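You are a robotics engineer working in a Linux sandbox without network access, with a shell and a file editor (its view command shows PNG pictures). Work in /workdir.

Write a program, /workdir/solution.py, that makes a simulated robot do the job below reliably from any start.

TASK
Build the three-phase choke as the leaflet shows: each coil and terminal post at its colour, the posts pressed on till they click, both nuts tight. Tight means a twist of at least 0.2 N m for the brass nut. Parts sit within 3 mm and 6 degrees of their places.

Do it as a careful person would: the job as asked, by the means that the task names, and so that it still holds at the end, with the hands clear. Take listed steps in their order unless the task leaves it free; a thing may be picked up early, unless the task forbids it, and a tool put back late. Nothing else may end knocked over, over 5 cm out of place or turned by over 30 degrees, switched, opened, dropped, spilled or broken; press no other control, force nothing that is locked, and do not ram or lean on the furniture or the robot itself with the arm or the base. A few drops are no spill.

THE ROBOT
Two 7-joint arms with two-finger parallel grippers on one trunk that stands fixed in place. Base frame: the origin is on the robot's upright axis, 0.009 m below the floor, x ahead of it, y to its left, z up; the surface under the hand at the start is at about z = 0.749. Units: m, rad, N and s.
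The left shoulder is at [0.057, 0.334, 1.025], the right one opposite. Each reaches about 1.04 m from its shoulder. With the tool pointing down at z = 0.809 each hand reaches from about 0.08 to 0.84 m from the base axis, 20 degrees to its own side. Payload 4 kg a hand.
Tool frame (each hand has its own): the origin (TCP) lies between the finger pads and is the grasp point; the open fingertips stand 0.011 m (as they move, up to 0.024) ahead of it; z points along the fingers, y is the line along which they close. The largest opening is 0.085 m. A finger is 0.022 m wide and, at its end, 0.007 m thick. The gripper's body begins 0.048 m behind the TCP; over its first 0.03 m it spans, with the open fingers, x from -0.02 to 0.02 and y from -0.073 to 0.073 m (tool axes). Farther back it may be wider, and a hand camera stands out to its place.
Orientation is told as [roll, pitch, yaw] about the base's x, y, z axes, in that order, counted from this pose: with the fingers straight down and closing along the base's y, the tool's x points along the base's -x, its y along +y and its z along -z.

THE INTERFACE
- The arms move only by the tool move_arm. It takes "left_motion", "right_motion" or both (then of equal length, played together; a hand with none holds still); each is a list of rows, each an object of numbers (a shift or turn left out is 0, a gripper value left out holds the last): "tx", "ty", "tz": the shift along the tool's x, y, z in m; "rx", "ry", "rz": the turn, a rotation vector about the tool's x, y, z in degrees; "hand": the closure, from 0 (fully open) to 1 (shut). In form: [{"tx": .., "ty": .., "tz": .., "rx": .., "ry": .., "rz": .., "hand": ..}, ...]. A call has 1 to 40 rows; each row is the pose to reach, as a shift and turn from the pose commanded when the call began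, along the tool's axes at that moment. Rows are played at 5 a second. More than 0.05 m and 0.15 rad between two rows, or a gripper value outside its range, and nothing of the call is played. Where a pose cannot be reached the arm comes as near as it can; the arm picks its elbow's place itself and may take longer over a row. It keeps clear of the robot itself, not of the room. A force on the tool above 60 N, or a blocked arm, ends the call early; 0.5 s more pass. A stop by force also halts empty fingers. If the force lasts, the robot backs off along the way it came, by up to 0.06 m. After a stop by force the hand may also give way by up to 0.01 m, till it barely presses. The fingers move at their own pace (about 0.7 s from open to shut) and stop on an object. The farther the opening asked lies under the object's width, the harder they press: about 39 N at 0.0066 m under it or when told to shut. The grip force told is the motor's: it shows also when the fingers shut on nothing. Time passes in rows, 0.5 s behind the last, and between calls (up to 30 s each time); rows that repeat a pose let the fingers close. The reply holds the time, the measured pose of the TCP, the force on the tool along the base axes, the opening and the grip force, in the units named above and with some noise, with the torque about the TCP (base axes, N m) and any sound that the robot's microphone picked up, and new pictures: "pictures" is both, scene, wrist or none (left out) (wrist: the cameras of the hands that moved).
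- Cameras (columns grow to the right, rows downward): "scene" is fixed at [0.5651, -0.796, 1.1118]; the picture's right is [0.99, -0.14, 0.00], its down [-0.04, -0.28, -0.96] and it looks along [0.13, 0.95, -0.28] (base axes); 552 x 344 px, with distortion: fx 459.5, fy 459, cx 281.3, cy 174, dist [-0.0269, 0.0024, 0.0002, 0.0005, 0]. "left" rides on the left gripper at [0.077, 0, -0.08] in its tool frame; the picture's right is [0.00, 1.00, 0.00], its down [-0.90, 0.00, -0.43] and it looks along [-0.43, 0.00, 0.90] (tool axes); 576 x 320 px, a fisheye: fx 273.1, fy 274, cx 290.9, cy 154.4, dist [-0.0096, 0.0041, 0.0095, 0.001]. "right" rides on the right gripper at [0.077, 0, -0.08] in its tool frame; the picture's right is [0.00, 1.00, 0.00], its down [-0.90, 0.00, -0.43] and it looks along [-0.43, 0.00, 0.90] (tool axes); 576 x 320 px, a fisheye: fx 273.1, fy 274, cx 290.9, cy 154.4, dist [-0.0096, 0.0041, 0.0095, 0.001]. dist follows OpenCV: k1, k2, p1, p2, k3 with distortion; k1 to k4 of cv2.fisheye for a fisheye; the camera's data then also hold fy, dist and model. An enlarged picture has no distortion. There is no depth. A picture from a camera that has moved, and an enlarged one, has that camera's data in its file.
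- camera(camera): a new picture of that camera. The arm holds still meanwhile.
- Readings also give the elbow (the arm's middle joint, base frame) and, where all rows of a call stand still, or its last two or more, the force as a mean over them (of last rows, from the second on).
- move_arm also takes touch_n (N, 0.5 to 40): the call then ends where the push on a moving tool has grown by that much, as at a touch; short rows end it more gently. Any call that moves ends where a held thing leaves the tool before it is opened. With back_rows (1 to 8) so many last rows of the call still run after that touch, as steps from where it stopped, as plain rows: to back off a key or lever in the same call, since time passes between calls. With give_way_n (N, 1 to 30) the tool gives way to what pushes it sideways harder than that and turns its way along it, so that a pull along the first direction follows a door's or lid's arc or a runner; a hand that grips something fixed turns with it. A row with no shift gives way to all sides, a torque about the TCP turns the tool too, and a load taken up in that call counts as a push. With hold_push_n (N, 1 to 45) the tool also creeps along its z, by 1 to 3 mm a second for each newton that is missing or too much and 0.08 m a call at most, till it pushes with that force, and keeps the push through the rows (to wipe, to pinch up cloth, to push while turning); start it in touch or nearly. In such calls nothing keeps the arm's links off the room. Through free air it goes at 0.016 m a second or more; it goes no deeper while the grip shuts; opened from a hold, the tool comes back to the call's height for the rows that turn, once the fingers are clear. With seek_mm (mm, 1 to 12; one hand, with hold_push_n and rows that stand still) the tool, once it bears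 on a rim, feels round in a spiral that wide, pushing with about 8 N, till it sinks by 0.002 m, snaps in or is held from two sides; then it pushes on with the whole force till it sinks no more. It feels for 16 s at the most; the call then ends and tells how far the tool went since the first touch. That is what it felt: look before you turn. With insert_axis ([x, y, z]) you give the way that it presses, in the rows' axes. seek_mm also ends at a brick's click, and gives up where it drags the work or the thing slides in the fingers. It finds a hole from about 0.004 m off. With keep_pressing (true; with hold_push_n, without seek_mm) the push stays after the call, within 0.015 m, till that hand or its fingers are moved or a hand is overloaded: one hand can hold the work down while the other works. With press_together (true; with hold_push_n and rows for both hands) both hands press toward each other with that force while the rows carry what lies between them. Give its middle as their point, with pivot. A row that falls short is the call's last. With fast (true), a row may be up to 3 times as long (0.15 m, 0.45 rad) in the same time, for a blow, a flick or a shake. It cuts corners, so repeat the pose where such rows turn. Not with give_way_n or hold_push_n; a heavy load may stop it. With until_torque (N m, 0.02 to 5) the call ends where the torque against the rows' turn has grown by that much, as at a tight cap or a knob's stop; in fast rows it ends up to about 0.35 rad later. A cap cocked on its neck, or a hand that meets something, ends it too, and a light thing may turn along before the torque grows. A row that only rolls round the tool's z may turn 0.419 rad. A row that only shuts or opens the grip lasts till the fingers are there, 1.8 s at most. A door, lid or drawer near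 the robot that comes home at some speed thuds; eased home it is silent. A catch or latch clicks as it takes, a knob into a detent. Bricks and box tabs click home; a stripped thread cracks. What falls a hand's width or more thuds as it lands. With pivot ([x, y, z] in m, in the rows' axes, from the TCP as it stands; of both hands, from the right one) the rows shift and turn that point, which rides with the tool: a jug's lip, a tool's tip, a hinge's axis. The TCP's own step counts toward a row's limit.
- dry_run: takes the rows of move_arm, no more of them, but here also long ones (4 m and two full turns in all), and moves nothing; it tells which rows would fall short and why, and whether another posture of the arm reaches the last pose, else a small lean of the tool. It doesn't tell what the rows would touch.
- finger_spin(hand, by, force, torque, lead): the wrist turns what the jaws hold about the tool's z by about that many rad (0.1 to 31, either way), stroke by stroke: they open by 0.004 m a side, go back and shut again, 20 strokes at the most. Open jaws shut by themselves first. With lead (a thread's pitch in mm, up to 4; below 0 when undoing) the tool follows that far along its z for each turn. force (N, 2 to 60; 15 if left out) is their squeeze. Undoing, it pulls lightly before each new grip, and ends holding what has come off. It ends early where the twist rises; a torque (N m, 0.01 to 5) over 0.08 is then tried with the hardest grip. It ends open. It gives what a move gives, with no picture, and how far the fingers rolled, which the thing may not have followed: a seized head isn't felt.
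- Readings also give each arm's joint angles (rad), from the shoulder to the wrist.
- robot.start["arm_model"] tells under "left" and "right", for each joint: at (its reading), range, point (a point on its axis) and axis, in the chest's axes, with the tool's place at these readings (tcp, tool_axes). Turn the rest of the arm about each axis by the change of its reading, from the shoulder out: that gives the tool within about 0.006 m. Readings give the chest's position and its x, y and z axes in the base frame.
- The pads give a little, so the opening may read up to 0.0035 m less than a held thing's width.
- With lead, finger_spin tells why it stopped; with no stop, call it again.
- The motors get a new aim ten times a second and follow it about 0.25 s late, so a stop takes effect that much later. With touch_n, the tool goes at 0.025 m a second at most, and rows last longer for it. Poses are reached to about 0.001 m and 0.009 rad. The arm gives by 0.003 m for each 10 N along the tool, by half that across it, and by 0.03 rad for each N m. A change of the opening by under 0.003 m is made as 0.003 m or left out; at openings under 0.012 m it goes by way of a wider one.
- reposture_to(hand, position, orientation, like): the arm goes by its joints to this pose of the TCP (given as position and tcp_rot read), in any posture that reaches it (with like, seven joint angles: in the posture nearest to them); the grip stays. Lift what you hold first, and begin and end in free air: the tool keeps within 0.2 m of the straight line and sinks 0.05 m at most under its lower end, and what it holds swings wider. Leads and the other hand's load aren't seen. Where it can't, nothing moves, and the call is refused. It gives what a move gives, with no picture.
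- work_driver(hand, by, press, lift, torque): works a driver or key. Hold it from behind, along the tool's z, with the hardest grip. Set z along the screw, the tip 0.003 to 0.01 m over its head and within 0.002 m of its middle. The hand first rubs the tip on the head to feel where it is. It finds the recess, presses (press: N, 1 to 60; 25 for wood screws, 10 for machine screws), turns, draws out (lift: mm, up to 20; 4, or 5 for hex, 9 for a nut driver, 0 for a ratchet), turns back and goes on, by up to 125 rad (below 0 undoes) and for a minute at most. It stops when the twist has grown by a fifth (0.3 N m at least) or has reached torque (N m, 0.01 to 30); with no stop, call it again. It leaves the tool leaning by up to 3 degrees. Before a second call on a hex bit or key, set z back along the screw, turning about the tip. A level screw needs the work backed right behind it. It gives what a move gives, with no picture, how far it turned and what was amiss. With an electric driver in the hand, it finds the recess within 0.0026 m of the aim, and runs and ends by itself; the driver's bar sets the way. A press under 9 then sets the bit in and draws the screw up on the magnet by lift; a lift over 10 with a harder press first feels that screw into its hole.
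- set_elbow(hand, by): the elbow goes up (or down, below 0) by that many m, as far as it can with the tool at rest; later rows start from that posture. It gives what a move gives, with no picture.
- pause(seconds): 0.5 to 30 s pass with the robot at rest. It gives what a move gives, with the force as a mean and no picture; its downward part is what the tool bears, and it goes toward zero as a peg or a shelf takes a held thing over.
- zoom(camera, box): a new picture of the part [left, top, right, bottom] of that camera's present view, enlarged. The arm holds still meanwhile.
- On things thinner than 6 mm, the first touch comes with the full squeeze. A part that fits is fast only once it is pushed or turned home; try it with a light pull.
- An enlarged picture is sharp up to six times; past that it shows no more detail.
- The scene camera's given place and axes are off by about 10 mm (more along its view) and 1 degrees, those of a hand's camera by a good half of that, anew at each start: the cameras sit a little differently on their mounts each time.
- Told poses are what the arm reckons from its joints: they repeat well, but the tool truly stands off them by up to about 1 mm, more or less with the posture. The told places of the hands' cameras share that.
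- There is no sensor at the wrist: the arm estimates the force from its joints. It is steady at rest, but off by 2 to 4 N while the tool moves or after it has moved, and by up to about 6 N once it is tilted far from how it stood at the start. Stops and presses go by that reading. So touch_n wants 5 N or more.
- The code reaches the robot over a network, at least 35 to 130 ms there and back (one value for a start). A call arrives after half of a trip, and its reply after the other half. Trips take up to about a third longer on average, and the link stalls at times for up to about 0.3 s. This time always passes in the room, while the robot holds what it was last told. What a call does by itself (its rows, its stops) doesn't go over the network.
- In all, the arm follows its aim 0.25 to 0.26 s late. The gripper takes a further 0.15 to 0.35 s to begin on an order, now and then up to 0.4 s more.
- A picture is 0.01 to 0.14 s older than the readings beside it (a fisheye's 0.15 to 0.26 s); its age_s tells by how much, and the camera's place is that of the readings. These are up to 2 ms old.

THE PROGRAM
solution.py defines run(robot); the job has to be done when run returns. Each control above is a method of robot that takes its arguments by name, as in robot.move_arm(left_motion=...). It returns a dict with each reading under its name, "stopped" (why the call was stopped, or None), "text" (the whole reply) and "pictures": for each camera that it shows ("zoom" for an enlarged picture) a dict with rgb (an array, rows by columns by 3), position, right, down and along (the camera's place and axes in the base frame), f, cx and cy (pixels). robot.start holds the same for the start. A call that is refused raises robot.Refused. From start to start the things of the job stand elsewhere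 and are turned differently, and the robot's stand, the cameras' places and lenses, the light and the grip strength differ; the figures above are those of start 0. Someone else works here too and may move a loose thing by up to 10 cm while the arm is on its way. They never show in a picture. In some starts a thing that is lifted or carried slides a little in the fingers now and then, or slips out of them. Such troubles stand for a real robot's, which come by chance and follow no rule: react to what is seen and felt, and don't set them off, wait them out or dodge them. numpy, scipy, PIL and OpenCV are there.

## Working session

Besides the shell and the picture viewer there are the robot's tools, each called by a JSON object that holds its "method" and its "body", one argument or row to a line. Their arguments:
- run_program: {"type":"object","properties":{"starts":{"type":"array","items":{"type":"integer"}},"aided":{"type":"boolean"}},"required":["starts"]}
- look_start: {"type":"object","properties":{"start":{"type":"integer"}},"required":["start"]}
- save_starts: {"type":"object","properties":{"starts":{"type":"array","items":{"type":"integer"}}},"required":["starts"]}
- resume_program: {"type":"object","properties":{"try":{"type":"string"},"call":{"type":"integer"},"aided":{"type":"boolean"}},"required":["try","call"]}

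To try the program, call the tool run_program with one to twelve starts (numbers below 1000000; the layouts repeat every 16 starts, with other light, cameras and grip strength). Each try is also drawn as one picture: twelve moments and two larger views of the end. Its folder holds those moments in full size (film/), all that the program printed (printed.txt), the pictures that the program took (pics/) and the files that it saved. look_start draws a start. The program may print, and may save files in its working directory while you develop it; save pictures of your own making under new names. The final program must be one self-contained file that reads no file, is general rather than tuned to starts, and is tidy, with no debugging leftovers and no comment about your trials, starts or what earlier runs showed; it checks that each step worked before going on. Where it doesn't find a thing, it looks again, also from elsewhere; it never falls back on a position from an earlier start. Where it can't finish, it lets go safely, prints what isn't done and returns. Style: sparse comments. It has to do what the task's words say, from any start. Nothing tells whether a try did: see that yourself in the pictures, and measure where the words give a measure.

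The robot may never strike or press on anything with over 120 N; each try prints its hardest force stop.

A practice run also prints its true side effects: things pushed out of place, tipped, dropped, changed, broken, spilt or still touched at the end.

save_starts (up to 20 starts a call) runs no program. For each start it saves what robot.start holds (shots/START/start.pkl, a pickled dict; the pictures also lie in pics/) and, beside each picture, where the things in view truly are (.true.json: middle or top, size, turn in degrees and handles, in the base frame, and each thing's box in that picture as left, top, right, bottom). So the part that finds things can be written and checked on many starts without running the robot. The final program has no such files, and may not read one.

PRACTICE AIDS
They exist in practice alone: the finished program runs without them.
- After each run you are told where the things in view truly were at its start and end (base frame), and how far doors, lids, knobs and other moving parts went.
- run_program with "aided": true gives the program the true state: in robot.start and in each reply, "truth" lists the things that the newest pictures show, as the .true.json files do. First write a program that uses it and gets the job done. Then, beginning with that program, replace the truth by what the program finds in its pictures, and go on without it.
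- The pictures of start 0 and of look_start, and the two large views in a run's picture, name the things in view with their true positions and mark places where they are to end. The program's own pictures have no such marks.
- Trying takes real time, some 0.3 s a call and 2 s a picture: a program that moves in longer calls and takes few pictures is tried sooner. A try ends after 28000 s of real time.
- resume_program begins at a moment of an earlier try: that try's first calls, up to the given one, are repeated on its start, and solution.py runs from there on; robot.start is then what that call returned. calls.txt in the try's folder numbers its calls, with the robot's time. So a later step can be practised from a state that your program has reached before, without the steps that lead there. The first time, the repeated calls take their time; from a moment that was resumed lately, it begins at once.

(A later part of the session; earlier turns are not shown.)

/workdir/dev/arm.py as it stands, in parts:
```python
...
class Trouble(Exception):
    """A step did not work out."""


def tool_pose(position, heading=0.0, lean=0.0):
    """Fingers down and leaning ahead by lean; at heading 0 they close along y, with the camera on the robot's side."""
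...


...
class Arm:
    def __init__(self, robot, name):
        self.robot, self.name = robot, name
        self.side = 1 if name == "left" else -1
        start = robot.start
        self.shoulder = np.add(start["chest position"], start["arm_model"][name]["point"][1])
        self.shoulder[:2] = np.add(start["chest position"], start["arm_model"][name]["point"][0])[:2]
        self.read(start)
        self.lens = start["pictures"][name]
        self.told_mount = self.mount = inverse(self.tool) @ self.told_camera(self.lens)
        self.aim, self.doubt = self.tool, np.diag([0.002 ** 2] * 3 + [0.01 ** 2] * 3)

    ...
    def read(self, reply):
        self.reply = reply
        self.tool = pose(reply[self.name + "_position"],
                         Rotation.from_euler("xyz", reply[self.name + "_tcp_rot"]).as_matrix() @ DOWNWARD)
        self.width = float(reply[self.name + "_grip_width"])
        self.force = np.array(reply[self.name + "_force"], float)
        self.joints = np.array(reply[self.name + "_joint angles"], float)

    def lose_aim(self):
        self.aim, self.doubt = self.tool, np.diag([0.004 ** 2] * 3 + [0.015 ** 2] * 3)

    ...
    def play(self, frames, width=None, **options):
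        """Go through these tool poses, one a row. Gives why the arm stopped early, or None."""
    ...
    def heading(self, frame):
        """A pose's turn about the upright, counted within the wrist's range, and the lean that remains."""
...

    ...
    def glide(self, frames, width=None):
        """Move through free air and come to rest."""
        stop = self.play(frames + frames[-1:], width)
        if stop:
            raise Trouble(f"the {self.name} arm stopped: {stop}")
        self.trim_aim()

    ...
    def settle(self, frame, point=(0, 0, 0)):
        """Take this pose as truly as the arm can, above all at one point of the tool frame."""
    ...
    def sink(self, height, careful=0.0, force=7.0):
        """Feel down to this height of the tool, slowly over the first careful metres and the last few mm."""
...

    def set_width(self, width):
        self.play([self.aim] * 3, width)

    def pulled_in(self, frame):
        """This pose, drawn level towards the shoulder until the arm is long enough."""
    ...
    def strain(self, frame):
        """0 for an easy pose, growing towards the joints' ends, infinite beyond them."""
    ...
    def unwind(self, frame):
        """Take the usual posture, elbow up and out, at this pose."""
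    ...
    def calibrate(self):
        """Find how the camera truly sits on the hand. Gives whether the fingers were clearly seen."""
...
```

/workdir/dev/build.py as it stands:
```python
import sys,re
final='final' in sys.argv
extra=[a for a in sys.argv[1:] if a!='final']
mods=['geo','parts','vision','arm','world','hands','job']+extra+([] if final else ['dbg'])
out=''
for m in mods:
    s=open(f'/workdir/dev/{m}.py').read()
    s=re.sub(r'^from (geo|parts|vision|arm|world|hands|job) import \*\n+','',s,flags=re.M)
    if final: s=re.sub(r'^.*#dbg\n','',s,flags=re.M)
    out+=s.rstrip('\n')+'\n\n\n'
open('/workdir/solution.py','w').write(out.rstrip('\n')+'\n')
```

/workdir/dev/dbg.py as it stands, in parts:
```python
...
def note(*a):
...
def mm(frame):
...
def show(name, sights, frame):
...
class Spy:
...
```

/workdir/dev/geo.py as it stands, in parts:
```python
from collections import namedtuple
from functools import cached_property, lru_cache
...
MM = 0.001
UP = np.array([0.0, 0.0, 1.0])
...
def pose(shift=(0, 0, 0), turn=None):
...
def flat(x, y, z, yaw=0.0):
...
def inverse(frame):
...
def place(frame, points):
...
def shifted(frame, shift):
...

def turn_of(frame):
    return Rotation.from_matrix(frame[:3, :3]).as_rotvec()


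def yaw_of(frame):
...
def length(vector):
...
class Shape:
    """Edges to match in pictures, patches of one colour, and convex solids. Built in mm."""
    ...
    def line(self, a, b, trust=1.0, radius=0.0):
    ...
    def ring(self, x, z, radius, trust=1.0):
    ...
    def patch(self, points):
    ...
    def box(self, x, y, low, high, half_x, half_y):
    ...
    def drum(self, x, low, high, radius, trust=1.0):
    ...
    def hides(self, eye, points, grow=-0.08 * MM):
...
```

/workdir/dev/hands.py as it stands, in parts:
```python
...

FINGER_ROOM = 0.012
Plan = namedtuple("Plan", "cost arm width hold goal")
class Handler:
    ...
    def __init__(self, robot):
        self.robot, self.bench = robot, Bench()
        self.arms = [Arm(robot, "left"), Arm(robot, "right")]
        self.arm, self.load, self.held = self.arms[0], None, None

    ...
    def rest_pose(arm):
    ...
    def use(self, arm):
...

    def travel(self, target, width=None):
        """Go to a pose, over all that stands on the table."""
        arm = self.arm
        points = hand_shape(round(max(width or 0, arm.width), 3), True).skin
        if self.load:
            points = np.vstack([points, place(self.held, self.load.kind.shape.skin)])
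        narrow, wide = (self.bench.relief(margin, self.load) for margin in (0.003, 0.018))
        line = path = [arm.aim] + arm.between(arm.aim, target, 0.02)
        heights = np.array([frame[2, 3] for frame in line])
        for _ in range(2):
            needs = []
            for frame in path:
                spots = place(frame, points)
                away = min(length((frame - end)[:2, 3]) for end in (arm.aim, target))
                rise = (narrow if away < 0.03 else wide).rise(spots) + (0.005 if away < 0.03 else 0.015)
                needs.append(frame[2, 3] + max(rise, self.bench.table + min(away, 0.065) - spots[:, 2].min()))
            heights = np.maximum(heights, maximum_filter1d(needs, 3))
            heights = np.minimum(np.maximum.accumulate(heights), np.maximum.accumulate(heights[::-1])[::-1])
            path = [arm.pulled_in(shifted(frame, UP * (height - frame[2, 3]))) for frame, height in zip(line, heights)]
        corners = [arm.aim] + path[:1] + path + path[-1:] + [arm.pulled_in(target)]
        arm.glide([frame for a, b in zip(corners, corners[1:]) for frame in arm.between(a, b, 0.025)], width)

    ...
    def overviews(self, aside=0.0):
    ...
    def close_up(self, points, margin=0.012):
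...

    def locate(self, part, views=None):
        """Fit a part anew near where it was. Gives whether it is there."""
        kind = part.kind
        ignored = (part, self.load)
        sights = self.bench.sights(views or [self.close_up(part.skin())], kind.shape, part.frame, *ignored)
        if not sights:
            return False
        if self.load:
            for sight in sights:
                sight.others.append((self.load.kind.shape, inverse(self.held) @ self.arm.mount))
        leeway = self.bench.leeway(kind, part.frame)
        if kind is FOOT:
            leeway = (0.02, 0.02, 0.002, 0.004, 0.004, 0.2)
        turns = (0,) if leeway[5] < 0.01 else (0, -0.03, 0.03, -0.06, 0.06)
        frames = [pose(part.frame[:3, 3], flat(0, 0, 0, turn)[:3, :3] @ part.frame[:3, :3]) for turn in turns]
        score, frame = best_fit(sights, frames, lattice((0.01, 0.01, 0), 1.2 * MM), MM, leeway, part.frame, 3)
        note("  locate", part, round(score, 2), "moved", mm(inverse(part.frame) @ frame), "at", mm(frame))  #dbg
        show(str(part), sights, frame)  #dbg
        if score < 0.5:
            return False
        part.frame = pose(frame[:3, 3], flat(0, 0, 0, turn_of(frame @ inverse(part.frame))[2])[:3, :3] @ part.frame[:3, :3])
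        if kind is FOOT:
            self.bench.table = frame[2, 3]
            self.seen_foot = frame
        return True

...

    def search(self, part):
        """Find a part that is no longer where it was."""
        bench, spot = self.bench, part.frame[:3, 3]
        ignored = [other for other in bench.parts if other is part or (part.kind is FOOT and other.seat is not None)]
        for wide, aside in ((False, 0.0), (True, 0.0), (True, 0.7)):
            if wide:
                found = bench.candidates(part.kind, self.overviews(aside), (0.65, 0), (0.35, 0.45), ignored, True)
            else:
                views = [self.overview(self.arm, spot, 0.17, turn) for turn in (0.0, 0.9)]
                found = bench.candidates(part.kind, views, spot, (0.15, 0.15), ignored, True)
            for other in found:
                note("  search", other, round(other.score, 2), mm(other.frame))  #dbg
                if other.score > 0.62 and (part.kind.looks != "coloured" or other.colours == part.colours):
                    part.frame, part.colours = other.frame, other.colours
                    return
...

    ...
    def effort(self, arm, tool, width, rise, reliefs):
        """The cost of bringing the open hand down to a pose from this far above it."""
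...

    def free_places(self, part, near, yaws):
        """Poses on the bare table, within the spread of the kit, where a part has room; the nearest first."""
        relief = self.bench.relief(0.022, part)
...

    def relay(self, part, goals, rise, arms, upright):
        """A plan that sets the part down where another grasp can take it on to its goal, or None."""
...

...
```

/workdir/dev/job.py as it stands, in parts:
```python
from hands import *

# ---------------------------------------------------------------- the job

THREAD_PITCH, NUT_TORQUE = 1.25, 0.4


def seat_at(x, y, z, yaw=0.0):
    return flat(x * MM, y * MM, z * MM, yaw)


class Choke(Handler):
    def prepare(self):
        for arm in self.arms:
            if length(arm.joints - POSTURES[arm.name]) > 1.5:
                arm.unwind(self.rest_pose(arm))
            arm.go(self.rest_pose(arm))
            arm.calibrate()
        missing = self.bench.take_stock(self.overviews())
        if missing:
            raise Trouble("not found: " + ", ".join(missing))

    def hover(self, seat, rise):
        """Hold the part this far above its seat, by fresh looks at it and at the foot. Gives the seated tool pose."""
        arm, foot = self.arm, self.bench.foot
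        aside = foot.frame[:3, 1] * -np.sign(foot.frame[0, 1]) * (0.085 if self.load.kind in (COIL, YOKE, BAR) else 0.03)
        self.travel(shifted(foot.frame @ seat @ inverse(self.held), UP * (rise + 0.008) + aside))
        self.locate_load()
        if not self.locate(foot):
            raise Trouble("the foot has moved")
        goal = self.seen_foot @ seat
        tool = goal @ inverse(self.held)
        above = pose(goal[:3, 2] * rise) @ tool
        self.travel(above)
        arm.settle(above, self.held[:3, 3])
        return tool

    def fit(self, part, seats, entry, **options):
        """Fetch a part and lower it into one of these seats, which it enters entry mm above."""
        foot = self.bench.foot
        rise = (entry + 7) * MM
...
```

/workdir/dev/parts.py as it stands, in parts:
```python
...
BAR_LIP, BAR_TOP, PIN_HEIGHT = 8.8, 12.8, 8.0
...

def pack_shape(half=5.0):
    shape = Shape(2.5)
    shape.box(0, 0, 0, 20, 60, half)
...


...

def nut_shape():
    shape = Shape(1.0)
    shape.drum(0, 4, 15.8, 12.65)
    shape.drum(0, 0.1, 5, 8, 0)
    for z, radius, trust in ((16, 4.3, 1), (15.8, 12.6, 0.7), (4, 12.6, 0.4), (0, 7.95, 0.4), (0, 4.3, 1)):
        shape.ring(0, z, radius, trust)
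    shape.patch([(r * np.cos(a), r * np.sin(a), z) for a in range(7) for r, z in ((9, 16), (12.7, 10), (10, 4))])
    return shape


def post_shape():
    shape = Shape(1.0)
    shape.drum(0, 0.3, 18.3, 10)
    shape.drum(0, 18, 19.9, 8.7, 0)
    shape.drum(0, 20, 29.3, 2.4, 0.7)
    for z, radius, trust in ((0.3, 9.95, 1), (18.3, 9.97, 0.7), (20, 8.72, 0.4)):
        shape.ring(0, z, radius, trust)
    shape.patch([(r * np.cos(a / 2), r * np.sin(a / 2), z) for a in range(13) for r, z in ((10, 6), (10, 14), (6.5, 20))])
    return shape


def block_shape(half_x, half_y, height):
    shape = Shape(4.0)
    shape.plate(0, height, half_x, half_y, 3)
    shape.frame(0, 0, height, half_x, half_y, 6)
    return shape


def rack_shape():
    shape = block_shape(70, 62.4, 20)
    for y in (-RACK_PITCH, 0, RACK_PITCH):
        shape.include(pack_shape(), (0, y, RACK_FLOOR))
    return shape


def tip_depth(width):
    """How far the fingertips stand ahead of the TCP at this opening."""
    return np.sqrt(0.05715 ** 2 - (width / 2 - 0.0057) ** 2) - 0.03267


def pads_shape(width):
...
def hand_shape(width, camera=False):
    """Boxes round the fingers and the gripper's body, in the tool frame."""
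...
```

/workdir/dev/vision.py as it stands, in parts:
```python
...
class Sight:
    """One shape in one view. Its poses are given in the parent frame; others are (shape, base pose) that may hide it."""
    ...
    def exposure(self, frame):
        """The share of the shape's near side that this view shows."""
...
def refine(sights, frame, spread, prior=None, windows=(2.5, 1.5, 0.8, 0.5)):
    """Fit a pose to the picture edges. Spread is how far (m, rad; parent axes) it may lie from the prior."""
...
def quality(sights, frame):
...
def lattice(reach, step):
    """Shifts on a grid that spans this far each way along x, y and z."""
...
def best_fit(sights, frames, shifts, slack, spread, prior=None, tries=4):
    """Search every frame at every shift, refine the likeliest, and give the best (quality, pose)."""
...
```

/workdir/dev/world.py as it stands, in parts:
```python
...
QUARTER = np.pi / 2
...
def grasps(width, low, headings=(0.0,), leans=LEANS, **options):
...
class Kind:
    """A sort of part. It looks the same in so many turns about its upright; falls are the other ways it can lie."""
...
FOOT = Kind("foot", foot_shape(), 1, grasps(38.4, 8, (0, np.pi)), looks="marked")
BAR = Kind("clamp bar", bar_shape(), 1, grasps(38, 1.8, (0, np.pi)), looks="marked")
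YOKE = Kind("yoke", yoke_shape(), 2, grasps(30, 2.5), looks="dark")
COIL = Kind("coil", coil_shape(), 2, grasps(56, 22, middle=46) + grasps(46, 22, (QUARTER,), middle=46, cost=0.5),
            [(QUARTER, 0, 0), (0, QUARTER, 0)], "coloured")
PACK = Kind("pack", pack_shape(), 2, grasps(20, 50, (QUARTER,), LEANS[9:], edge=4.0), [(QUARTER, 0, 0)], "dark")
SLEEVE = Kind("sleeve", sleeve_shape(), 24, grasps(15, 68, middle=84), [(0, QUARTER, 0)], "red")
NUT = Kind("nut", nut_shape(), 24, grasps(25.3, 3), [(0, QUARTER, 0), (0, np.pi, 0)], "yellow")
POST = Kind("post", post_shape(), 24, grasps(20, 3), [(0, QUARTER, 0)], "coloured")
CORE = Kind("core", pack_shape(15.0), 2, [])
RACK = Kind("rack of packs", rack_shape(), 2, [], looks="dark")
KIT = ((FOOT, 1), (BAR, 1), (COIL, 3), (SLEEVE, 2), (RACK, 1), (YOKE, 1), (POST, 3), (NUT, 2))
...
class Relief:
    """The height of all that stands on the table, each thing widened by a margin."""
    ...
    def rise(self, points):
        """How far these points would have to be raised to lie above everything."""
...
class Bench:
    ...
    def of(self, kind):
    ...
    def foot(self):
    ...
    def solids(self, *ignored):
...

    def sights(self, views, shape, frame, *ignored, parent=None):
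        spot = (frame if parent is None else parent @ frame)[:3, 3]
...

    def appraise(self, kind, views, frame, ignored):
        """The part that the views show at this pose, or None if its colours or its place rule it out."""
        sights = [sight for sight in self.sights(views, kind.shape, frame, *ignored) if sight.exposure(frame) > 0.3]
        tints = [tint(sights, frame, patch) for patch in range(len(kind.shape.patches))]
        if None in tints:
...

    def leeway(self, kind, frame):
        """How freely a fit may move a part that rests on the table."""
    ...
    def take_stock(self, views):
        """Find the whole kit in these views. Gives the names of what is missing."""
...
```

View /workdir/pics/m.png

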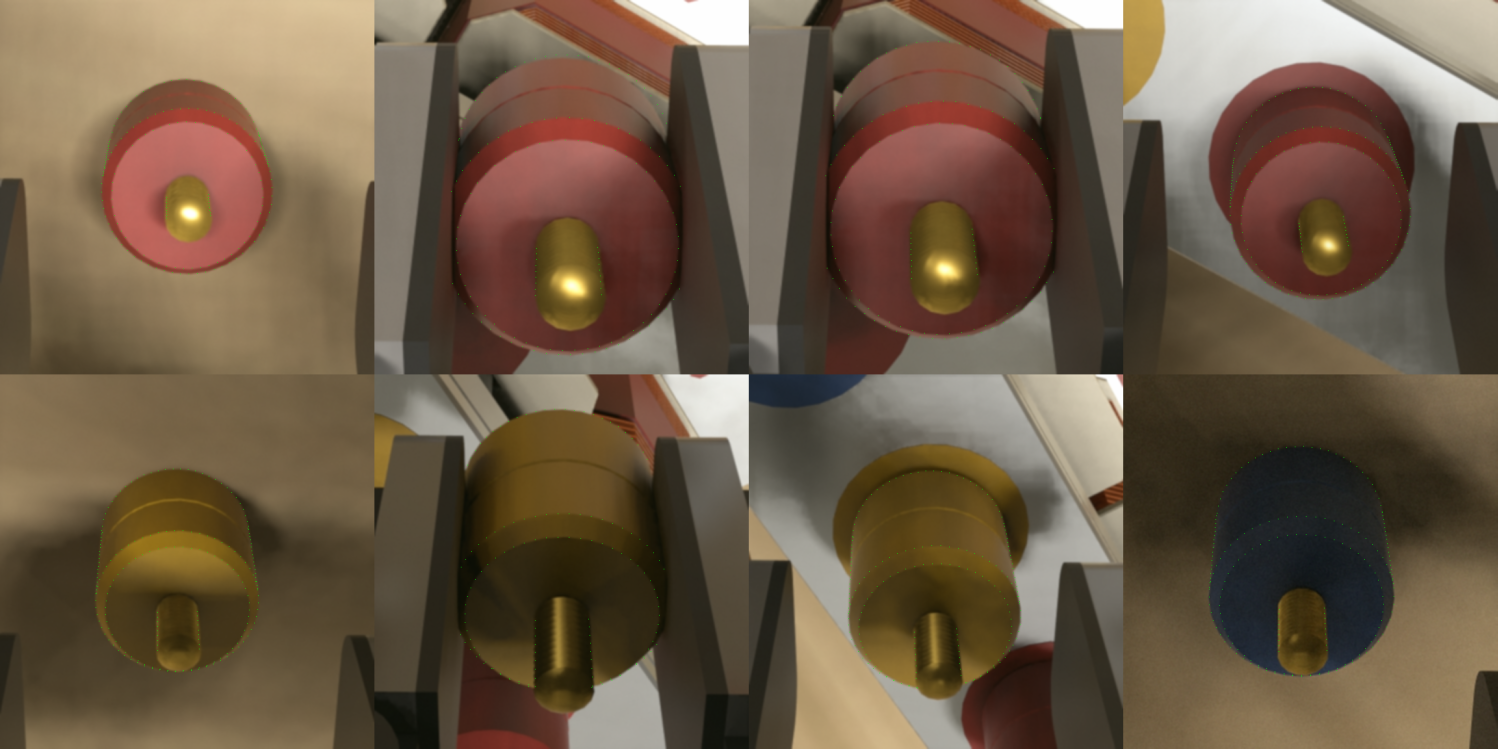

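```bash
cd /workdir && cp -r dev /tmp/dev_ctx2 && python3 - <<'E'
import re
def sub(fn,a,b,cnt=1):
    s=open(fn).read(); assert s.count(a)>=1,(fn,a); open(fn,'w').write(s.replace(a,b,cnt))
def between(fn,a,b,new):
    s=open(fn).read(); i=s.index(a); j=s.index(b,i) if b else len(s); open(fn,'w').write(s[:i]+new+s[j:])
open('dev/ed.py','w').write('''def sub(fn,a,b,cnt=1):
    fn='/workdir/dev/'+fn+'.py'; s=open(fn).read(); assert s.count(a)>=1,(fn,a); open(fn,'w').write(s.replace(a,b,cnt))
def between(fn,a,b,new):
    fn='/workdir/dev/'+fn+'.py'; s=open(fn).read(); i=s.index(a); j=s.index(b,i) if b else len(s); open(fn,'w').write(s[:i]+new+s[j:])
''')
between('dev/parts.py','def nut_shape','def block_shape','''def nut_shape():
    shape = Shape(1.0)
    shape.drum(0, 5, 15.8, 12.7)
    shape.drum(0, 0.1, 6, 8, 0)
    for z, radius, trust in ((16, 4.5, 1), (15.9, 12.45, 0.7), (5, 12.65, 0.4), (0, 7.95, 0.4), (0, 4.5, 1)):
        shape.ring(0, z, radius, trust)
    return shape


def knurl_shape():
    shape = Shape(0.9)
    shape.drum(0, 5.5, 15.7, 11.8, 0)
    shape.ring(0, 16, 4.54, 0.5)
    for z, radii, trust in ((15.9, (12.86, 11.97), 1), (5, (13.06, 12.17), 0.5)):
        corners = [(radii[k % 2] * np.cos(k * np.pi / 24), radii[k % 2] * np.sin(k * np.pi / 24), z) for k in range(49)]
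        for a, b in zip(corners, corners[1:]):
            shape.line(a, b, trust)
    return shape


def post_shape():
    shape = Shape(1.0)
    shape.drum(0, 0.5, 18.25, 10.03)
    shape.drum(0, 18, 19.9, 8.7, 0)
    shape.drum(0, 20, 27.5, 2.52, 0.7)
    shape.drum(0, 27, 30, 1.5, 0)
    for z, radius, trust in ((0.5, 10.03, 1), (18.25, 10, 0.7), (20.07, 8.8, 0.6)):
        shape.ring(0, z, radius, trust)
    shape.patch([(r * np.cos(a / 2), r * np.sin(a / 2), z) for a in range(13) for r, z in ((10, 6), (10, 14), (6.5, 20))])
    return shape


def rod_top_shape():
    shape = Shape(0.8)
    shape.drum(0, -14, -1.5, 3.85, 0.4)
    shape.ring(0, 0, 3)
    return shape


def leg_top_shape():
    shape = Shape(1.2)
    shape.box(0, 0, -12, 0, 10, 15)
    shape.frame(0, 0, 0, 10, 15)
    for x, y in product((-10, 10), (-15, 15)):
        shape.line((x, y, -12), (x, y, 0), 0.5)
    return shape


def pin_top_shape():
    shape = Shape(1.0)
    shape.drum(0, -PIN_HEIGHT - 1, -PIN_HEIGHT, 13, 0)
    shape.drum(0, -PIN_HEIGHT, -1, 3, 0.5)
    shape.ring(0, 0.15 - PIN_HEIGHT, 13)
    return shape


''')
sub('dev/arm.py','''    """A step did not work out."""
''','''    """The job cannot go on."""


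class Mishap(Trouble):
    """A step went wrong in a way that may be mended."""
''')
sub('dev/arm.py','raise Trouble(f"the {self.name} arm stopped','raise Mishap(f"the {self.name} arm stopped',2)
sub('dev/arm.py','''        self.read(start)
''','''        self.heard = []
        self.read(start)
''')
sub('dev/arm.py','''        self.joints = np.array(reply[self.name + "_joint angles"], float)
''','''        self.joints = np.array(reply[self.name + "_joint angles"], float)
        self.heard += re.findall("[a-z]+", str(reply.get("heard") or ""))
''')
sub('dev/geo.py','from collections import','import re\nfrom collections import')
sub('dev/arm.py','''    def set_width(self, width):''','''    def press(self, most):
        """Push down, harder and harder, until something snaps; then take the load off again."""
        start, zero, sounds = self.aim, self.force, len(self.heard)
        for _ in range(14):
            push = self.force - zero
            if push[2] > most or "snap" in self.heard[sounds:]:
                break
            step = np.r_[push[:2] * 0.2 * MM, -np.clip(most + 2 - push[2], 2, 12) * 0.4 * MM]
            stop = self.play([shifted(self.aim, share * step) for share in (0.5, 1, 1)])
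            note("    press", np.round((self.aim - start)[:3, 3] * 1e3, 1), np.round((self.tool - start)[:3, 3] * 1e3, 1), self.force - zero)  #dbg
            if stop:
                break
        for _ in range(3):
            push = self.force - zero
            goal = pose(self.tool[:3, 3], start[:3, :3]) if push[2] > 12 else shifted(self.aim, push * 0.3 * MM)
            self.play(self.between(self.aim, goal, 0.003) + [goal])
            note("    ease", np.round((self.aim - start)[:3, 3] * 1e3, 1), np.round((self.tool - start)[:3, 3] * 1e3, 1), self.force - zero)  #dbg
            if length(self.force - zero) < 6:
                break

    def spin(self, angle, pitch, torque):
        """Screw what lies between the fingers. Gives how far they rolled, and whether the twist stopped them."""
        self.read(self.robot.finger_spin(hand=self.name, by=float(angle), lead=float(np.sign(angle) * pitch), torque=torque))
        self.lose_aim()
        return float(self.reply.get("fingers rolled", 0)), bool(re.search("twist|too hard", self.reply["stopped"] or ""))

    def set_width(self, width):''')
sub('dev/world.py','''CORE = Kind("core", pack_shape(15.0), 2, [])
''','')
sub('dev/world.py','''KIT = (''','''ROD_TOP, LEG_TOP, PIN_TOP, KNURL = rod_top_shape(), leg_top_shape(), pin_top_shape(), knurl_shape()
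KIT = (''')
sub('dev/parts.py','def pack_shape(half=5.0):\n    shape = Shape(2.5)','def pack_shape():\n    shape, half = Shape(2.5), 5')

between('dev/hands.py','    def travel(self','        narrow, wide','''    def bulk(self, width=None):
        """Points all over the hand and its load, in the tool frame."""
        points = hand_shape(round(max(width or 0, self.arm.width), 3), True).skin
        return np.vstack([points, place(self.held, self.load.kind.shape.skin)]) if self.load else points

    def travel(self, target, width=None):
        """Go to a pose, over all that stands on the table."""
        arm, points = self.arm, self.bulk(width)
''')
between('dev/hands.py','    def locate(self','    def search(','''    def sight_of(self, shape, frame, *ignored):
        """A new close-up of a shape at about this pose."""
        view = self.close_up(place(frame, shape.skin))
        load = [(self.load.kind.shape, view.tool @ self.held)] if self.load else []
        return Sight(view, shape, None, self.bench.around(frame, self.load, *ignored) + load)

    def lookout(self, tool, shape, frame, *ignored):
        """A pose near this one from which the camera sees a shape past the hand and its load."""
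        arm, relief, bulk = self.arm, self.bench.relief(0.006, self.load), self.bulk()
        points = place(frame, shape.points[::len(shape.points) // 120 + 1])
        others = self.bench.around(frame, self.load, *ignored)
        best, merit = tool, -np.inf
        for shift in sorted(lattice((0.09, 0.09, 0.036), 0.018) + UP * 0.036, key=length):
            spot, cost = shifted(tool, shift), 2.5 * length(shift)
            if 1 - cost > merit and arm.strain(spot) < np.inf and relief.rise(place(spot, bulk)) < -0.005:
                camera = spot @ arm.mount
                seen = place(inverse(camera), points)
                clear = (np.abs(seen[:, :2]) < seen[:, 2:] * (1.0, 0.5)).all(1)
                for other, at in others + [(hand_shape(round(arm.width, 3)), spot), (self.load.kind.shape, spot @ self.held)]:
                    back = inverse(at)
                    clear &= ~other.hides(place(back, camera[:3, 3]), place(back, points), 0.002)
                if clear.mean() - cost > merit:
                    best, merit = spot, clear.mean() - cost
        note("  lookout", np.round((best - tool)[:3, 3] * 1e3), round(merit, 2))  #dbg
        return best

    @staticmethod
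    def fit_knurl(sight, frame, spread):
        """A nut's pose, made exact by its teeth."""
        sight.shape = KNURL
        fits = [refine([sight], frame @ flat(0, 0, 0, turn), (*spread[:5], 0.2), None, (0.9, 0.6, 0.5, 0.3))
                for turn in np.arange(4) * np.pi / 48]
        fit = max(fits, key=lambda fit: quality([sight], fit))
        note("    knurl", round(quality([sight], fit), 2), mm(inverse(frame) @ fit))  #dbg
        return fit @ flat(0, 0, 0, yaw_of(inverse(fit) @ frame)) if quality([sight], fit) > 0.6 else frame

    def locate(self, part):
        """Fit a part anew near where it was. Gives its pose as seen, or None if it is not there."""
        bench, kind = self.bench, part.kind
        sight = self.sight_of(kind.shape, part.frame, part)
        reach, spread = (0.01, 0.01, 0), bench.leeway(kind, part.frame)
        if kind is FOOT:
            spread = (0.02, 0.02, 0.001, 0.003, 0.003, 0.2)
        elif part.seat is not None:
            reach, spread = (0.005, 0.005, 0.008), (0.002, 0.002, 0.005, 0.01, 0.01, spread[5])
        turns = (0,) if spread[5] < 0.01 else (0, -0.03, 0.03, -0.06, 0.06)
        frames = [turned(part.frame, turn) for turn in turns]
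        score, frame = best_fit([sight], frames, lattice(reach, 1.2 * MM), MM, spread, part.frame, 3)
        note("  locate", part, round(score, 2), round(sight.exposure(frame), 2), "moved", mm(inverse(part.frame) @ frame), "at", mm(frame))  #dbg
        show(str(part), [sight], frame)  #dbg
        if score < 0.5:
            return None
        if kind is NUT:
            frame = self.fit_knurl(sight, frame, spread)
        part.frame = pose(frame[:3, 3], turned(part.frame, turn_of(frame @ inverse(part.frame))[2])[:3, :3])
        if part.seat is not None:
            part.seat = inverse(bench.foot.frame) @ part.frame
        bench.table = bench.foot.frame[2, 3]
        return frame

    def locate_load(self):
        """Fit the held part's pose in the hand."""
        kind, arm = self.load.kind, self.arm
        view = self.close_up(place(arm.tool @ self.held, kind.shape.skin), 0.006)
        sights = [Sight(view, kind.shape, view.tool)]
        frames = [pose(turn=(0, tip, 0)) @ self.held for tip in np.arange(-6, 7) * 0.03]
        spread = (0.004, 0.0004, 0.004, 0.006, 0.1, 0.006)
        score, held = best_fit(sights, frames, lattice((0.008, 0, 0.012), MM), 0.8 * MM, spread, self.held)
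        note("  in hand", self.load, round(score, 2), "moved", np.round((held - self.held)[:3, 3] * 1e3, 2), np.round(turn_of(held @ inverse(self.held)) * 1e3))  #dbg
        show("held " + str(self.load), sights, held)  #dbg
        if score < 0.4:
            raise Mishap(f"the {self.load} has shifted in the hand")
        if np.abs(place(held, kind.shape.skin) - place(self.held, kind.shape.skin)).max() < 1.5 * MM:
            spread = (0.001, 0.0004, 0.0004, 0.005, 0.006, 0.006)
            held = refine(sights, held, spread, self.held, (0.8, 0.5))
        self.held = self.fit_knurl(sights[0], held, spread) if kind is NUT else held

''')
sub('dev/geo.py','def turn_of(frame)','''def turned(frame, yaw):
    return pose(frame[:3, 3], flat(0, 0, 0, yaw)[:3, :3] @ frame[:3, :3])


def turn_of(frame)''')
between('dev/world.py','    def sights(','    def appraise','''    def around(self, frame, *ignored):
        return [solid for solid in self.solids(*ignored) if length((solid[1] - frame)[:3, 3]) < 0.22]

''')
sub('dev/world.py','''        sights = [sight for sight in self.sights(views, kind.shape, frame, *ignored) if sight.exposure(frame) > 0.3]
''','''        sights = [Sight(view, kind.shape, None, self.around(frame, *ignored)) for view in views]
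        sights = [sight for sight in sights if sight.exposure(frame) > 0.3]
''')
E
grep -n "def plan" -A22 dev/hands.py | head -5
```

```text
175:    def plan(self, part, start, goals, rise, arms=None, upright=False):
176-        """The best arm and grasp to take a part from one pose to any of the goals, or None."""
177-        kind, bench, best = part.kind, self.bench, None
178-        rest = bench.solids(part)
179-        roomy = Relief(rest, bench.table, 0.009)
```

```bash
cd /workdir && python3 - <<'E'
import sys; sys.path.insert(0,'dev')
from ed import *
sub('parts','''        shape.ring(0, z, radius, trust)
    return shape


def knurl_shape''','''        shape.ring(0, z, radius, trust)
    shape.patch([(r * np.cos(a), r * np.sin(a), z) for a in range(7) for r, z in ((9, 16), (12.7, 10), (10, 5))])
    return shape


def knurl_shape''')
between('hands','    def plan(self','    def free_places','''    @staticmethod
    def headroom(part, frame, hold, width):
        """How far above its grasp the open hand is clear of the part."""
        lowest = place(frame @ hold, hand_shape(round(width + FINGER_ROOM, 3)).skin)[:, 2].min()
        return 0.035 if part.kind is FOOT else place(frame, part.kind.shape.skin)[:, 2].max() + 0.01 - lowest

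    def plan(self, part, start, goals, rise, upright=False):
        """The best arm and grasp to take a part from one pose to any of the goals, or None."""
        kind, bench, best = part.kind, self.bench, None
        rest = bench.solids(part)
        roomy = Relief(rest, bench.table, 0.009)
        at_start = Relief(rest + [(kind.shape, start)], bench.table, 0.003), roomy
        at_goal = bench.relief(0.003, part, *(other for other in bench.of(PACK) if kind is PACK and other.seat is not None))
        for grasp in kind.grasps[:1] if upright else kind.grasps:
            if best and grasp.cost > best.cost:
                break
            room = self.headroom(part, start, grasp.frame, grasp.width)
            for arm in self.arms:
                cost, hold = min(((self.effort(arm, start @ turn @ grasp.frame, grasp.width, room, at_start), turn @ grasp.frame)
                                  for turn in kind.turns), key=lambda option: option[0])
                if cost < np.inf:
                    more, goal = min(((self.effort(arm, goal @ grasp.frame, grasp.width, rise, (at_goal, roomy)), goal)
                                      for goal in goals), key=lambda option: option[0])
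                    cost += grasp.cost + more + 0.1 * (arm is not self.arm)
                    if cost < (best.cost if best else np.inf):
                        best = Plan(cost, arm, grasp.width, hold, goal @ grasp.frame @ inverse(hold))
        return best

''')
between('hands','    def relay(self',None,'''    def relay(self, part, goals, rise, upright):
        """A plan that sets the part down where another grasp can take it on to its goal, or None."""
        kind, yaw = part.kind, yaw_of(goals[0])
        places = self.free_places(part, goals[0][:3, 3] - (0.12, 0, 0), (yaw,) if kind.round else (yaw, yaw + 0.5, yaw - 0.5))
        for frame in islice(places, 0, 200, 5):
            if self.plan(part, frame, goals, rise, upright):
                plan = self.plan(part, part.frame, [frame @ turn for turn in kind.turns], 0.05)
                if plan:
                    return plan
        return None

    # ------------------------------------------------------------ picking and setting down

    def approach(self, part, plan):
        """Bring the open fingers round a part. Gives whether they got there; if not, the plan has to be made anew."""
        self.use(plan.arm)
        arm, before = plan.arm, part.frame
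        rise = UP * self.headroom(part, before, plan.hold, plan.width)
        self.travel(shifted(before @ plan.hold, rise), plan.width + FINGER_ROOM)
        if self.locate(part) is None:
            self.search(part)
            return False
        if length((part.frame - before)[:3, 3]) > 0.006:
            return False
        tool = part.frame @ plan.hold
        arm.settle(shifted(tool, rise), (0, 0, 0.01))
        if arm.sink(tool[2, 3]):
            short = arm.tool[2, 3] - tool[2, 3]
            note("  touched", round(short * 1e3, 1))  #dbg
            arm.shift(UP * 0.002 if short < 0.003 else rise - UP * short)
            return short < 0.003
        return True

    def grip(self, part, plan):
        """Gives whether the fingers now hold the part."""
        if not self.approach(part, plan):
            return False
        arm = self.arm
        arm.set_width(max(plan.width - 0.012, 0))
        note("  grip", arm.width, arm.force, "off", mm(inverse(part.frame @ plan.hold) @ arm.tool))  #dbg
        if not -0.0045 < arm.width - plan.width < 0.002:
            arm.set_width(plan.width + FINGER_ROOM)
            self.back_off(part)
            return False
        self.load, self.held, self.held_width = part, inverse(arm.tool) @ part.frame, plan.width
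        self.held = pose((0, -(self.held @ plan.hold)[1, 3], 0)) @ self.held
        return True

    def lift(self, height):
        self.arm.go(self.arm.pulled_in(shifted(self.arm.aim, UP * height)), None, 0.006)

    def release(self):
        """Let go of the held part and draw the hand up clear of it."""
        arm, part = self.arm, self.load
        part.frame, self.load = arm.tool @ self.held, None
        if part.seat is not None:
            part.seat = inverse(self.bench.foot.frame) @ part.frame
        arm.set_width(self.held_width + 0.01)
        self.back_off(part)

    def back_off(self, part):
        self.lift(self.headroom(part, part.frame, inverse(part.frame) @ self.arm.tool, self.arm.width - FINGER_ROOM))

    def set_down(self, goal):
        """Stand the held part on the table."""
        arm, part = self.arm, self.load
        self.travel(shifted(goal @ inverse(self.held), UP * 0.02))
        self.locate_load()
        tool = goal @ inverse(self.held)
        arm.settle(shifted(tool, UP * 0.01))
        arm.sink(tool[2, 3] - 0.006)
        note("  set down", mm(inverse(goal) @ arm.tool @ self.held), arm.force)  #dbg
        self.release()
        part.frame = goal

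    def rake(self, part, goals, rise):
        """Draw a yoke that lies too far off nearer, with the fingertips behind it. Gives whether there was a way."""
        ahead = np.sign(part.frame[0, 1])
        edge = part.frame @ flat(0, ahead * 0.015, 0.02, ahead * QUARTER)
        relief = self.bench.relief(0.008, part)
        hand, corners = hand_shape(RAKE_WIDTH, True).skin, part.kind.shape.skin * (1, 1, 0) + 2 * MM * UP
        for distance, turn, veer in product(np.arange(2, 16) * 0.015, (0, 0.25, -0.25, 0.5, -0.5), (0, 0.15, -0.15)):
            goal = shifted(turned(edge, turn), turned(edge, turn / 2 + veer)[:3, 0] * -distance)
            onward = inverse(edge) @ part.frame
            if (abs(turn) > distance / 0.15 or relief.rise(place(goal @ onward, corners)) > 0
                    or not self.plan(part, shifted(goal @ onward, 0.005 * edge[:3, 0]), goals, rise)):
                continue
            for lean, arm in product(np.arange(6, 18) * 0.05, self.arms):
                hold = tool_pose((0, 0, 0), 0, lean) @ pose((-0.011, 0, 0.01 - tip_depth(RAKE_WIDTH)))
                behind = pose((0.002, 0, 0.016)) @ hold
                swept = np.vstack([hand, place(inverse(hold) @ onward, corners)])
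                if arm.strain(edge @ behind) > 0.9 or arm.strain(edge @ pose((0.004, 0, 0)) @ behind) == np.inf or any(
                        relief.rise(place(frame, swept)) > 0 or arm.strain(frame) == np.inf
                        for frame in arm.between(edge @ hold, goal @ hold, 0.01)):
                    continue
                note("rake", arm.name, lean, distance, turn, veer)  #dbg
                self.use(arm)
                self.travel(edge @ behind, RAKE_WIDTH)
                if self.locate(part) is None:
                    self.search(part)
                    return True
                edge = part.frame @ inverse(onward)
                arm.settle(edge @ behind)
                if not arm.sink((edge @ hold)[2, 3]):
                    arm.go(goal @ hold, None, 0.006)
                    part.frame = goal @ onward
                    arm.shift(0.003 * goal[:3, 0])
                self.lift(0.02)
                return True
        return False

    def fetch(self, part, goals, rise, upright=False):
        """Get a part into a hand that can take it to one of the goals. Gives that goal."""
        for _ in range(8):
            plan = self.plan(part, part.frame, goals, rise, upright)
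            step = plan or self.relay(part, goals, rise, upright)
            if step is None:
                if part.kind is YOKE and self.rake(part, goals, rise):
                    continue
                raise Trouble(f"the {part} is out of reach")
            note("plan", part, "direct" if plan else "relay " + mm(step.goal), step.arm.name, round(step.cost, 2), hl(step.arm, part.frame @ step.hold), hl(step.arm, step.goal @ step.hold))  #dbg
            if self.grip(part, step):
                self.lift(0.025)
                if plan:
                    return plan.goal
                self.set_down(step.goal)
        raise Trouble(f"the {part} could not be picked up")

    def recover(self):
        """After a mishap: get the hand clear, and put down what it still holds."""
        arm, part = self.arm, self.load
        arm.play([arm.aim] * 3)
        if part and arm.width < self.held_width - 0.0045:
            self.load = None
        rise = self.bench.relief(0.002, self.load).rise(place(arm.tool, self.bulk()))
        self.lift(max(rise + 0.01, 0.01))
        if self.load:
            part.seat, reliefs = None, (self.bench.relief(0.005, part),) * 2
            frame = arm.tool @ self.held
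            for goal in self.free_places(part, frame[:3, 3] - (0.08, 0, 0), (yaw_of(frame),)):
                if self.effort(arm, goal @ inverse(self.held), self.held_width, 0.05, reliefs) < np.inf:
                    return self.set_down(goal)
            raise Trouble(f"there is no room to put the {part} down")
''')
sub('hands','FINGER_ROOM = 0.012','FINGER_ROOM, RAKE_WIDTH = 0.012, 0.06')
sub('hands','self.arm, self.load, self.held = self.arms[0], None, None','self.arm, self.load, self.held, self.held_width = self.arms[0], None, None, 0.0')
open('dev/job.py','w').write('''from hands import *

# ---------------------------------------------------------------- the job

THREAD_PITCH, NUT_TORQUE, POST_PUSH = 1.25, 0.35, 50.0
PECKS = [radius * MM * np.array([np.cos(angle), np.sin(angle), 0]) for radius, count in ((0.8, 6), (1.7, 8))
         for angle in QUARTER + np.arange(count) * 2 * np.pi / count]

# Heights in mm: of the seat over the table, and over the seat: where the part enters, and where it may come to rest.
Fitting = namedtuple("Fitting", "seat entry rest mark")
FITTINGS = {SLEEVE: Fitting(FLOOR_Z, ROD_Z - FLOOR_Z, 2, ROD_TOP), PACK: Fitting(FLOOR_Z, LEG_Z - FLOOR_Z, 2, None),
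            COIL: Fitting(WALL_Z, LEG_Z - WALL_Z, 2, LEG_TOP), YOKE: Fitting(LEG_Z, 3, 2, None),
            BAR: Fitting(YOKE_Z - BAR_LIP, ROD_Z - YOKE_Z, 2, None), NUT: Fitting(BAR_Z, ROD_Z - BAR_Z, 10, ROD_TOP),
            POST: Fitting(BAR_Z, PIN_HEIGHT, 5.5, PIN_TOP)}


class Choke(Handler):
    def survey(self):
        for arm in self.arms:
            if length(arm.joints - POSTURES[arm.name]) > 1.5:
                arm.unwind(self.rest_pose(arm))
            arm.go(self.rest_pose(arm))
            arm.calibrate()
        missing = self.bench.take_stock(self.overviews())
        if missing:
            raise Trouble("not found: " + ", ".join(missing))

    def bring_foot_near(self):
        """Shift the foot a little if a hand could not stand upright over each of its rods."""
        foot, relief = self.bench.foot, self.bench.relief(0.006, self.bench.foot)
        corners = FOOT.shape.skin * (1, 1, 0) + 2 * MM * UP

        def workable(frame, margin):
            spots = place(frame, [(x * MM, 0, ROD_Z * MM + 0.032) for x in (-ROD_X, ROD_X)]) + (margin, 0, 0)
            return all(any(arm.strain(tool_pose(spot)) < np.inf for arm in self.arms) for spot in spots)

        moves = sorted(product(lattice((0.12, 0.06, 0), 0.004), np.arange(-4, 5) * 0.1),
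                       key=lambda move: length(move[0]) + 0.02 * abs(move[1]))
        for _ in range(3):
            if workable(foot.frame, 0.003):
                return
            goals = (shifted(turned(foot.frame, turn), shift) for shift, turn in moves)
            goal = next((goal for goal in goals if relief.rise(place(goal, corners)) < 0 and workable(goal, 0.006)), None)
            if goal is None:
                break
            note("foot shift", mm(inverse(foot.frame) @ goal))  #dbg
            self.set_down(self.fetch(foot, [goal], 0.035))
            if self.locate(foot) is None:
                self.search(foot)
        raise Trouble("the foot stands out of reach")

    def take_aim(self, seat, rise):
        """Look at the held part and at where it goes. Gives the tool pose that seats it."""
        bench, foot, fitting = self.bench, self.bench.foot, FITTINGS[self.load.kind]
        above = shifted(foot.frame @ seat @ inverse(self.held), UP * rise)
        top = pose(UP * fitting.entry * MM)
        bearers = [foot] + bench.of(PACK) + bench.of(BAR)
        if fitting.mark:
            self.travel(self.lookout(above, fitting.mark, foot.frame @ seat @ top, *bearers))
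        else:
            self.travel(self.lookout(above, FOOT.shape, foot.frame, foot))
        self.locate_load()
        seen = self.locate(foot)
        if seen is None:
            raise Mishap("the foot has moved")
        goal = seen @ seat
        if fitting.mark:
            sight = self.sight_of(fitting.mark, goal @ top, *bearers)
            score, mark = best_fit([sight], [goal @ top], lattice((0.003, 0.003, 0), 0.3 * MM), 0.4 * MM,
                                   (0.002, 0.002, 0.0002, 1e-4, 1e-4, 1e-4), goal @ top)
            note("  mark", round(score, 2), np.round((mark - goal @ top)[:3, 3] * 1e3, 2))  #dbg
            show("mark", [sight], mark)  #dbg
            if score > 0.5:
                goal = mark @ inverse(top)
        return goal @ inverse(self.held)

    def lower(self, height, rest):
        """Lower the tool to this height, trying the spots all round wherever the part lands on a rim."""
        arm = self.arm
        middle = arm.aim[:3, 3]
        arm.sink(height - 0.004, 0.012)
        for peck in PECKS:
            note("  sank", round((arm.tool[2, 3] - height) * 1e3, 1), np.round((arm.tool[:2, 3] - middle[:2]) * 1e3, 1), arm.force)  #dbg
            if arm.tool[2, 3] < height + rest:
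                return
            spot = middle + self.bench.foot.frame[:3, :3] @ peck
            raised = shifted(arm.aim, UP * 0.002)
            arm.glide([raised, pose((*spot[:2], raised[2, 3]), raised[:3, :3])])
            arm.sink(height - 0.004, 0.006)
        raise Mishap(f"the {self.load} does not go in")

    def insert(self, part, seat, aside):
        """Fetch a part and lower it into its seat; it comes down beside it by aside, to keep clear of its neighbour."""
        foot, fitting = self.bench.foot, FITTINGS[part.kind]
        rise = (fitting.entry + 7) * MM
        goals = [foot.frame @ seat @ turn for turn in part.kind.turns]
        seat = inverse(foot.frame) @ self.fetch(part, goals, rise if part.kind is NUT else max(rise, 0.04), part.kind is NUT)
        arm, tool = self.arm, self.take_aim(seat, rise)
        aside = aside * MM * foot.frame[:3, 1]
        above = shifted(tool, (tool @ self.held)[:3, 2] * rise + aside)
        self.travel(above)
        arm.settle(above, self.held[:3, 3])
        if aside.any() and not arm.sink(tool[2, 3] + 0.003):
            arm.shift(-aside, 0.001)
        self.lower(tool[2, 3], fitting.rest * MM)
        part.seat = seat

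    def misfit(self, part, seat):
        """How far a built-in part is seen to stand off its seat."""
        return np.inf if self.locate(part) is None else length((part.seat - seat)[:3, 3])

    def build_in(self, part, x=0.0, y=0.0, yaw=0.0, aside=0.0):
        seat = flat(x * MM, y * MM, FITTINGS[part.kind].seat * MM, yaw)
        for _ in range(5):
            try:
                self.insert(part, seat, aside)
                if part.kind is NUT:
                    self.start_nut(part)
                elif part.kind is POST:
                    self.press_home(part)
                else:
                    self.release()
                if self.misfit(part, seat) < 0.0028:
                    return
                raise Mishap(f"the {part} does not sit right")
            except Mishap as mishap:
                note("MISHAP", mishap)  #dbg
                self.recover()
                part.seat = None
                self.search(part)
        raise Trouble(f"the {part} would not go in")

    def squeeze_core(self, width, heading):
        """Line the three packs up by closing the fingers on their middle legs."""
        bench = self.bench
        seat, reliefs = pose(UP * FLOOR_Z * MM), (bench.relief(0.002),) * 2
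        cost, arm, grasp = min(((grasp.cost + 0.3 * (arm is not self.arm)
                                 + self.effort(arm, bench.foot.frame @ seat @ grasp.frame, grasp.width, 0.045, reliefs), arm, grasp)
                                for arm in self.arms for grasp in grasps(width, 48, (heading, heading + np.pi), middle=65)),
                               key=lambda option: option[0])
        note("squeeze", cost, arm.name, hl(arm, bench.foot.frame @ grasp.frame))  #dbg
        self.use(arm)
        self.travel(shifted(bench.foot.frame @ seat @ grasp.frame, UP * 0.045), grasp.width + FINGER_ROOM)
        seen = self.locate(bench.foot)
        tool = (bench.foot.frame if seen is None else seen) @ seat @ grasp.frame
        arm.settle(shifted(tool, UP * 0.04))
        arm.sink(tool[2, 3])
        arm.set_width(grasp.width - 0.012)
        note("  squeezed", arm.width, arm.force, mm(inverse(tool) @ arm.tool))  #dbg
        arm.set_width(grasp.width + 0.008)
        self.lift(0.042)

    def reach_for(self, part, upright=False):
        plan = self.plan(part, part.frame, [part.frame @ turn for turn in part.kind.turns], 0, upright)
        if plan is None:
            raise Trouble(f"the {part} is out of reach")
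        return plan

    def turn_nut(self, nut, angle):
        """One spell of turning with the fingers round the nut. Gives whether it came tight."""
        rolled, tight = self.arm.spin(angle, THREAD_PITCH, NUT_TORQUE)
        note("  spun", round(angle, 1), rolled, tight, hl(self.arm, self.arm.tool), np.round((self.arm.tool - nut.frame)[:3, 3] * 1e3, 1))  #dbg
        nut.seat = shifted(nut.seat, -UP * np.copysign(rolled, angle) / (2 * np.pi) * THREAD_PITCH * MM)
        self.back_off(nut)
        return tight

    def start_nut(self, nut):
        nut.frame, self.load = self.arm.tool @ self.held, None
        nut.seat = shifted(nut.seat, UP * (nut.frame - self.bench.foot.frame @ nut.seat)[2, 3])
        self.turn_nut(nut, 10)
        self.screw(nut, 0.7)

    def screw(self, nut, gap):
        """Turn a nut until it stands this many mm over its seat. Gives whether it came tight before that."""
        for _ in range(10):
            if self.approach(nut, self.reach_for(nut, True)):
                angle = (nut.seat[2, 3] / MM - BAR_Z - gap) / THREAD_PITCH * 2 * np.pi
                note("  nut height", round(nut.seat[2, 3] / MM - BAR_Z, 2))  #dbg
                if abs(angle) < 2:
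                    self.back_off(nut)
                    return False
                if self.turn_nut(nut, np.clip(angle, -31, 31)):
                    return True
        raise Trouble("a nut does not run on its thread")

    def press_home(self, post):
        for _ in range(4):
            if self.load or self.grip(post, self.reach_for(post)):
                sounds = len(self.arm.heard)
                self.arm.press(POST_PUSH)
                self.release()
                if [sound for sound in self.arm.heard[sounds:] if sound in ("snap", "pop")][-1:] == ["snap"]:
                    return
        raise Trouble(f"the {post} does not click")

    def build(self):
        bench = self.bench
        self.survey()
        self.bring_foot_near()
        foot = bench.foot

        def from_left(kind):
            return sorted(bench.of(kind), key=lambda part: part.frame[:3, 3] @ foot.frame[:3, 0])

        def by_colour(kind):
            return sorted(bench.of(kind), key=lambda part: foot.colours.index(part.colours[0]))

        for sleeve, x in zip(from_left(SLEEVE), (-ROD_X, ROD_X)):
            self.build_in(sleeve, x)
        far = np.sign(foot.frame[0, 1])
        packs = sorted(bench.of(PACK), key=lambda part: part.frame[0, 3])
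        for pack, y, aside in zip(packs, (11, 0.9, -10.1), (-2.5, -2.5, 0)):
            self.build_in(pack, y=far * y, aside=far * aside)
        self.squeeze_core(20, QUARTER)
        self.squeeze_core(30, 0)
        for coil, x in zip(by_colour(COIL), (-LEG_X, 0, LEG_X)):
            self.build_in(coil, x)
        self.build_in(bench.of(YOKE)[0])
        bar = bench.of(BAR)[0]
        self.build_in(bar, yaw=0 if bar.colours == foot.colours else np.pi)
        nuts = from_left(NUT)
        for nut, x in zip(nuts, (-ROD_X, ROD_X)):
            self.build_in(nut, x)
        for nut in nuts[::-1]:
            note("tight", self.screw(nut, -3))  #dbg
        for post, x in zip(by_colour(POST), (-PIN_X, 0, PIN_X)):
            self.build_in(post, x)
        self.travel(self.rest_pose(self.arm))


def run(robot):
    robot = Spy(robot)  #dbg
    choke = Choke(robot)
    try:
        choke.build()
    except Trouble as trouble:
        print("Not done:", trouble)
''')
open('dev/dbg.py','a').write('''def hl(arm, frame):
    h, l = arm.heading(frame); return f"(h{h:.2f} l{length(l):.2f})"
''')
E
python3 dev/build.py; cat /tmp/s2.py; ls /tmp/*.py
```

```text
import sys,time; sys.path.insert(0,'/workdir/dev')
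from off import *
import world; from world import *
for st in map(int,sys.argv[1:]):
    C=[]; world.note=lambda *a:C.append(a[1])
    views=survey_views(st); T=truth(st); b=Bench(); t=time.time(); miss=b.take_stock(views)
    o=f'start {st} {time.time()-t:.0f}s {miss} {b.foot.colours} {b.of(BAR)[0].colours}\n'
    for kind in (FOOT,BAR,COIL,SLEEVE,PACK,YOKE,POST,NUT):
        o+=' '+kind.name+':'
        for p in b.of(kind):
            x=min((x for x in T if KEY[kind.name.split()[-1]] in x['name']),key=lambda x:length(x['centre'][:2]-p.frame[:2,3]))
            e=length(x['centre'][:2]-p.frame[:2,3])*1e3
            o+=f' {p.score:.2f}({e:.0f})'+('' if kind.looks!='coloured' or p.colours[0] in x['name'] else 'COLOUR')
        r=[p.score for p in C if p.kind is (RACK if kind is PACK else kind) and all(length((p.frame-q.frame)[:2,3])>.005 for q in b.of(kind))]
        if r: o+=f' /{max(r):.2f}'
    print(o)
/tmp/c.py
/tmp/d.py
/tmp/h.py
/tmp/n1.py
/tmp/n2.py
/tmp/p1.py
/tmp/s1.py
/tmp/s2.py
```

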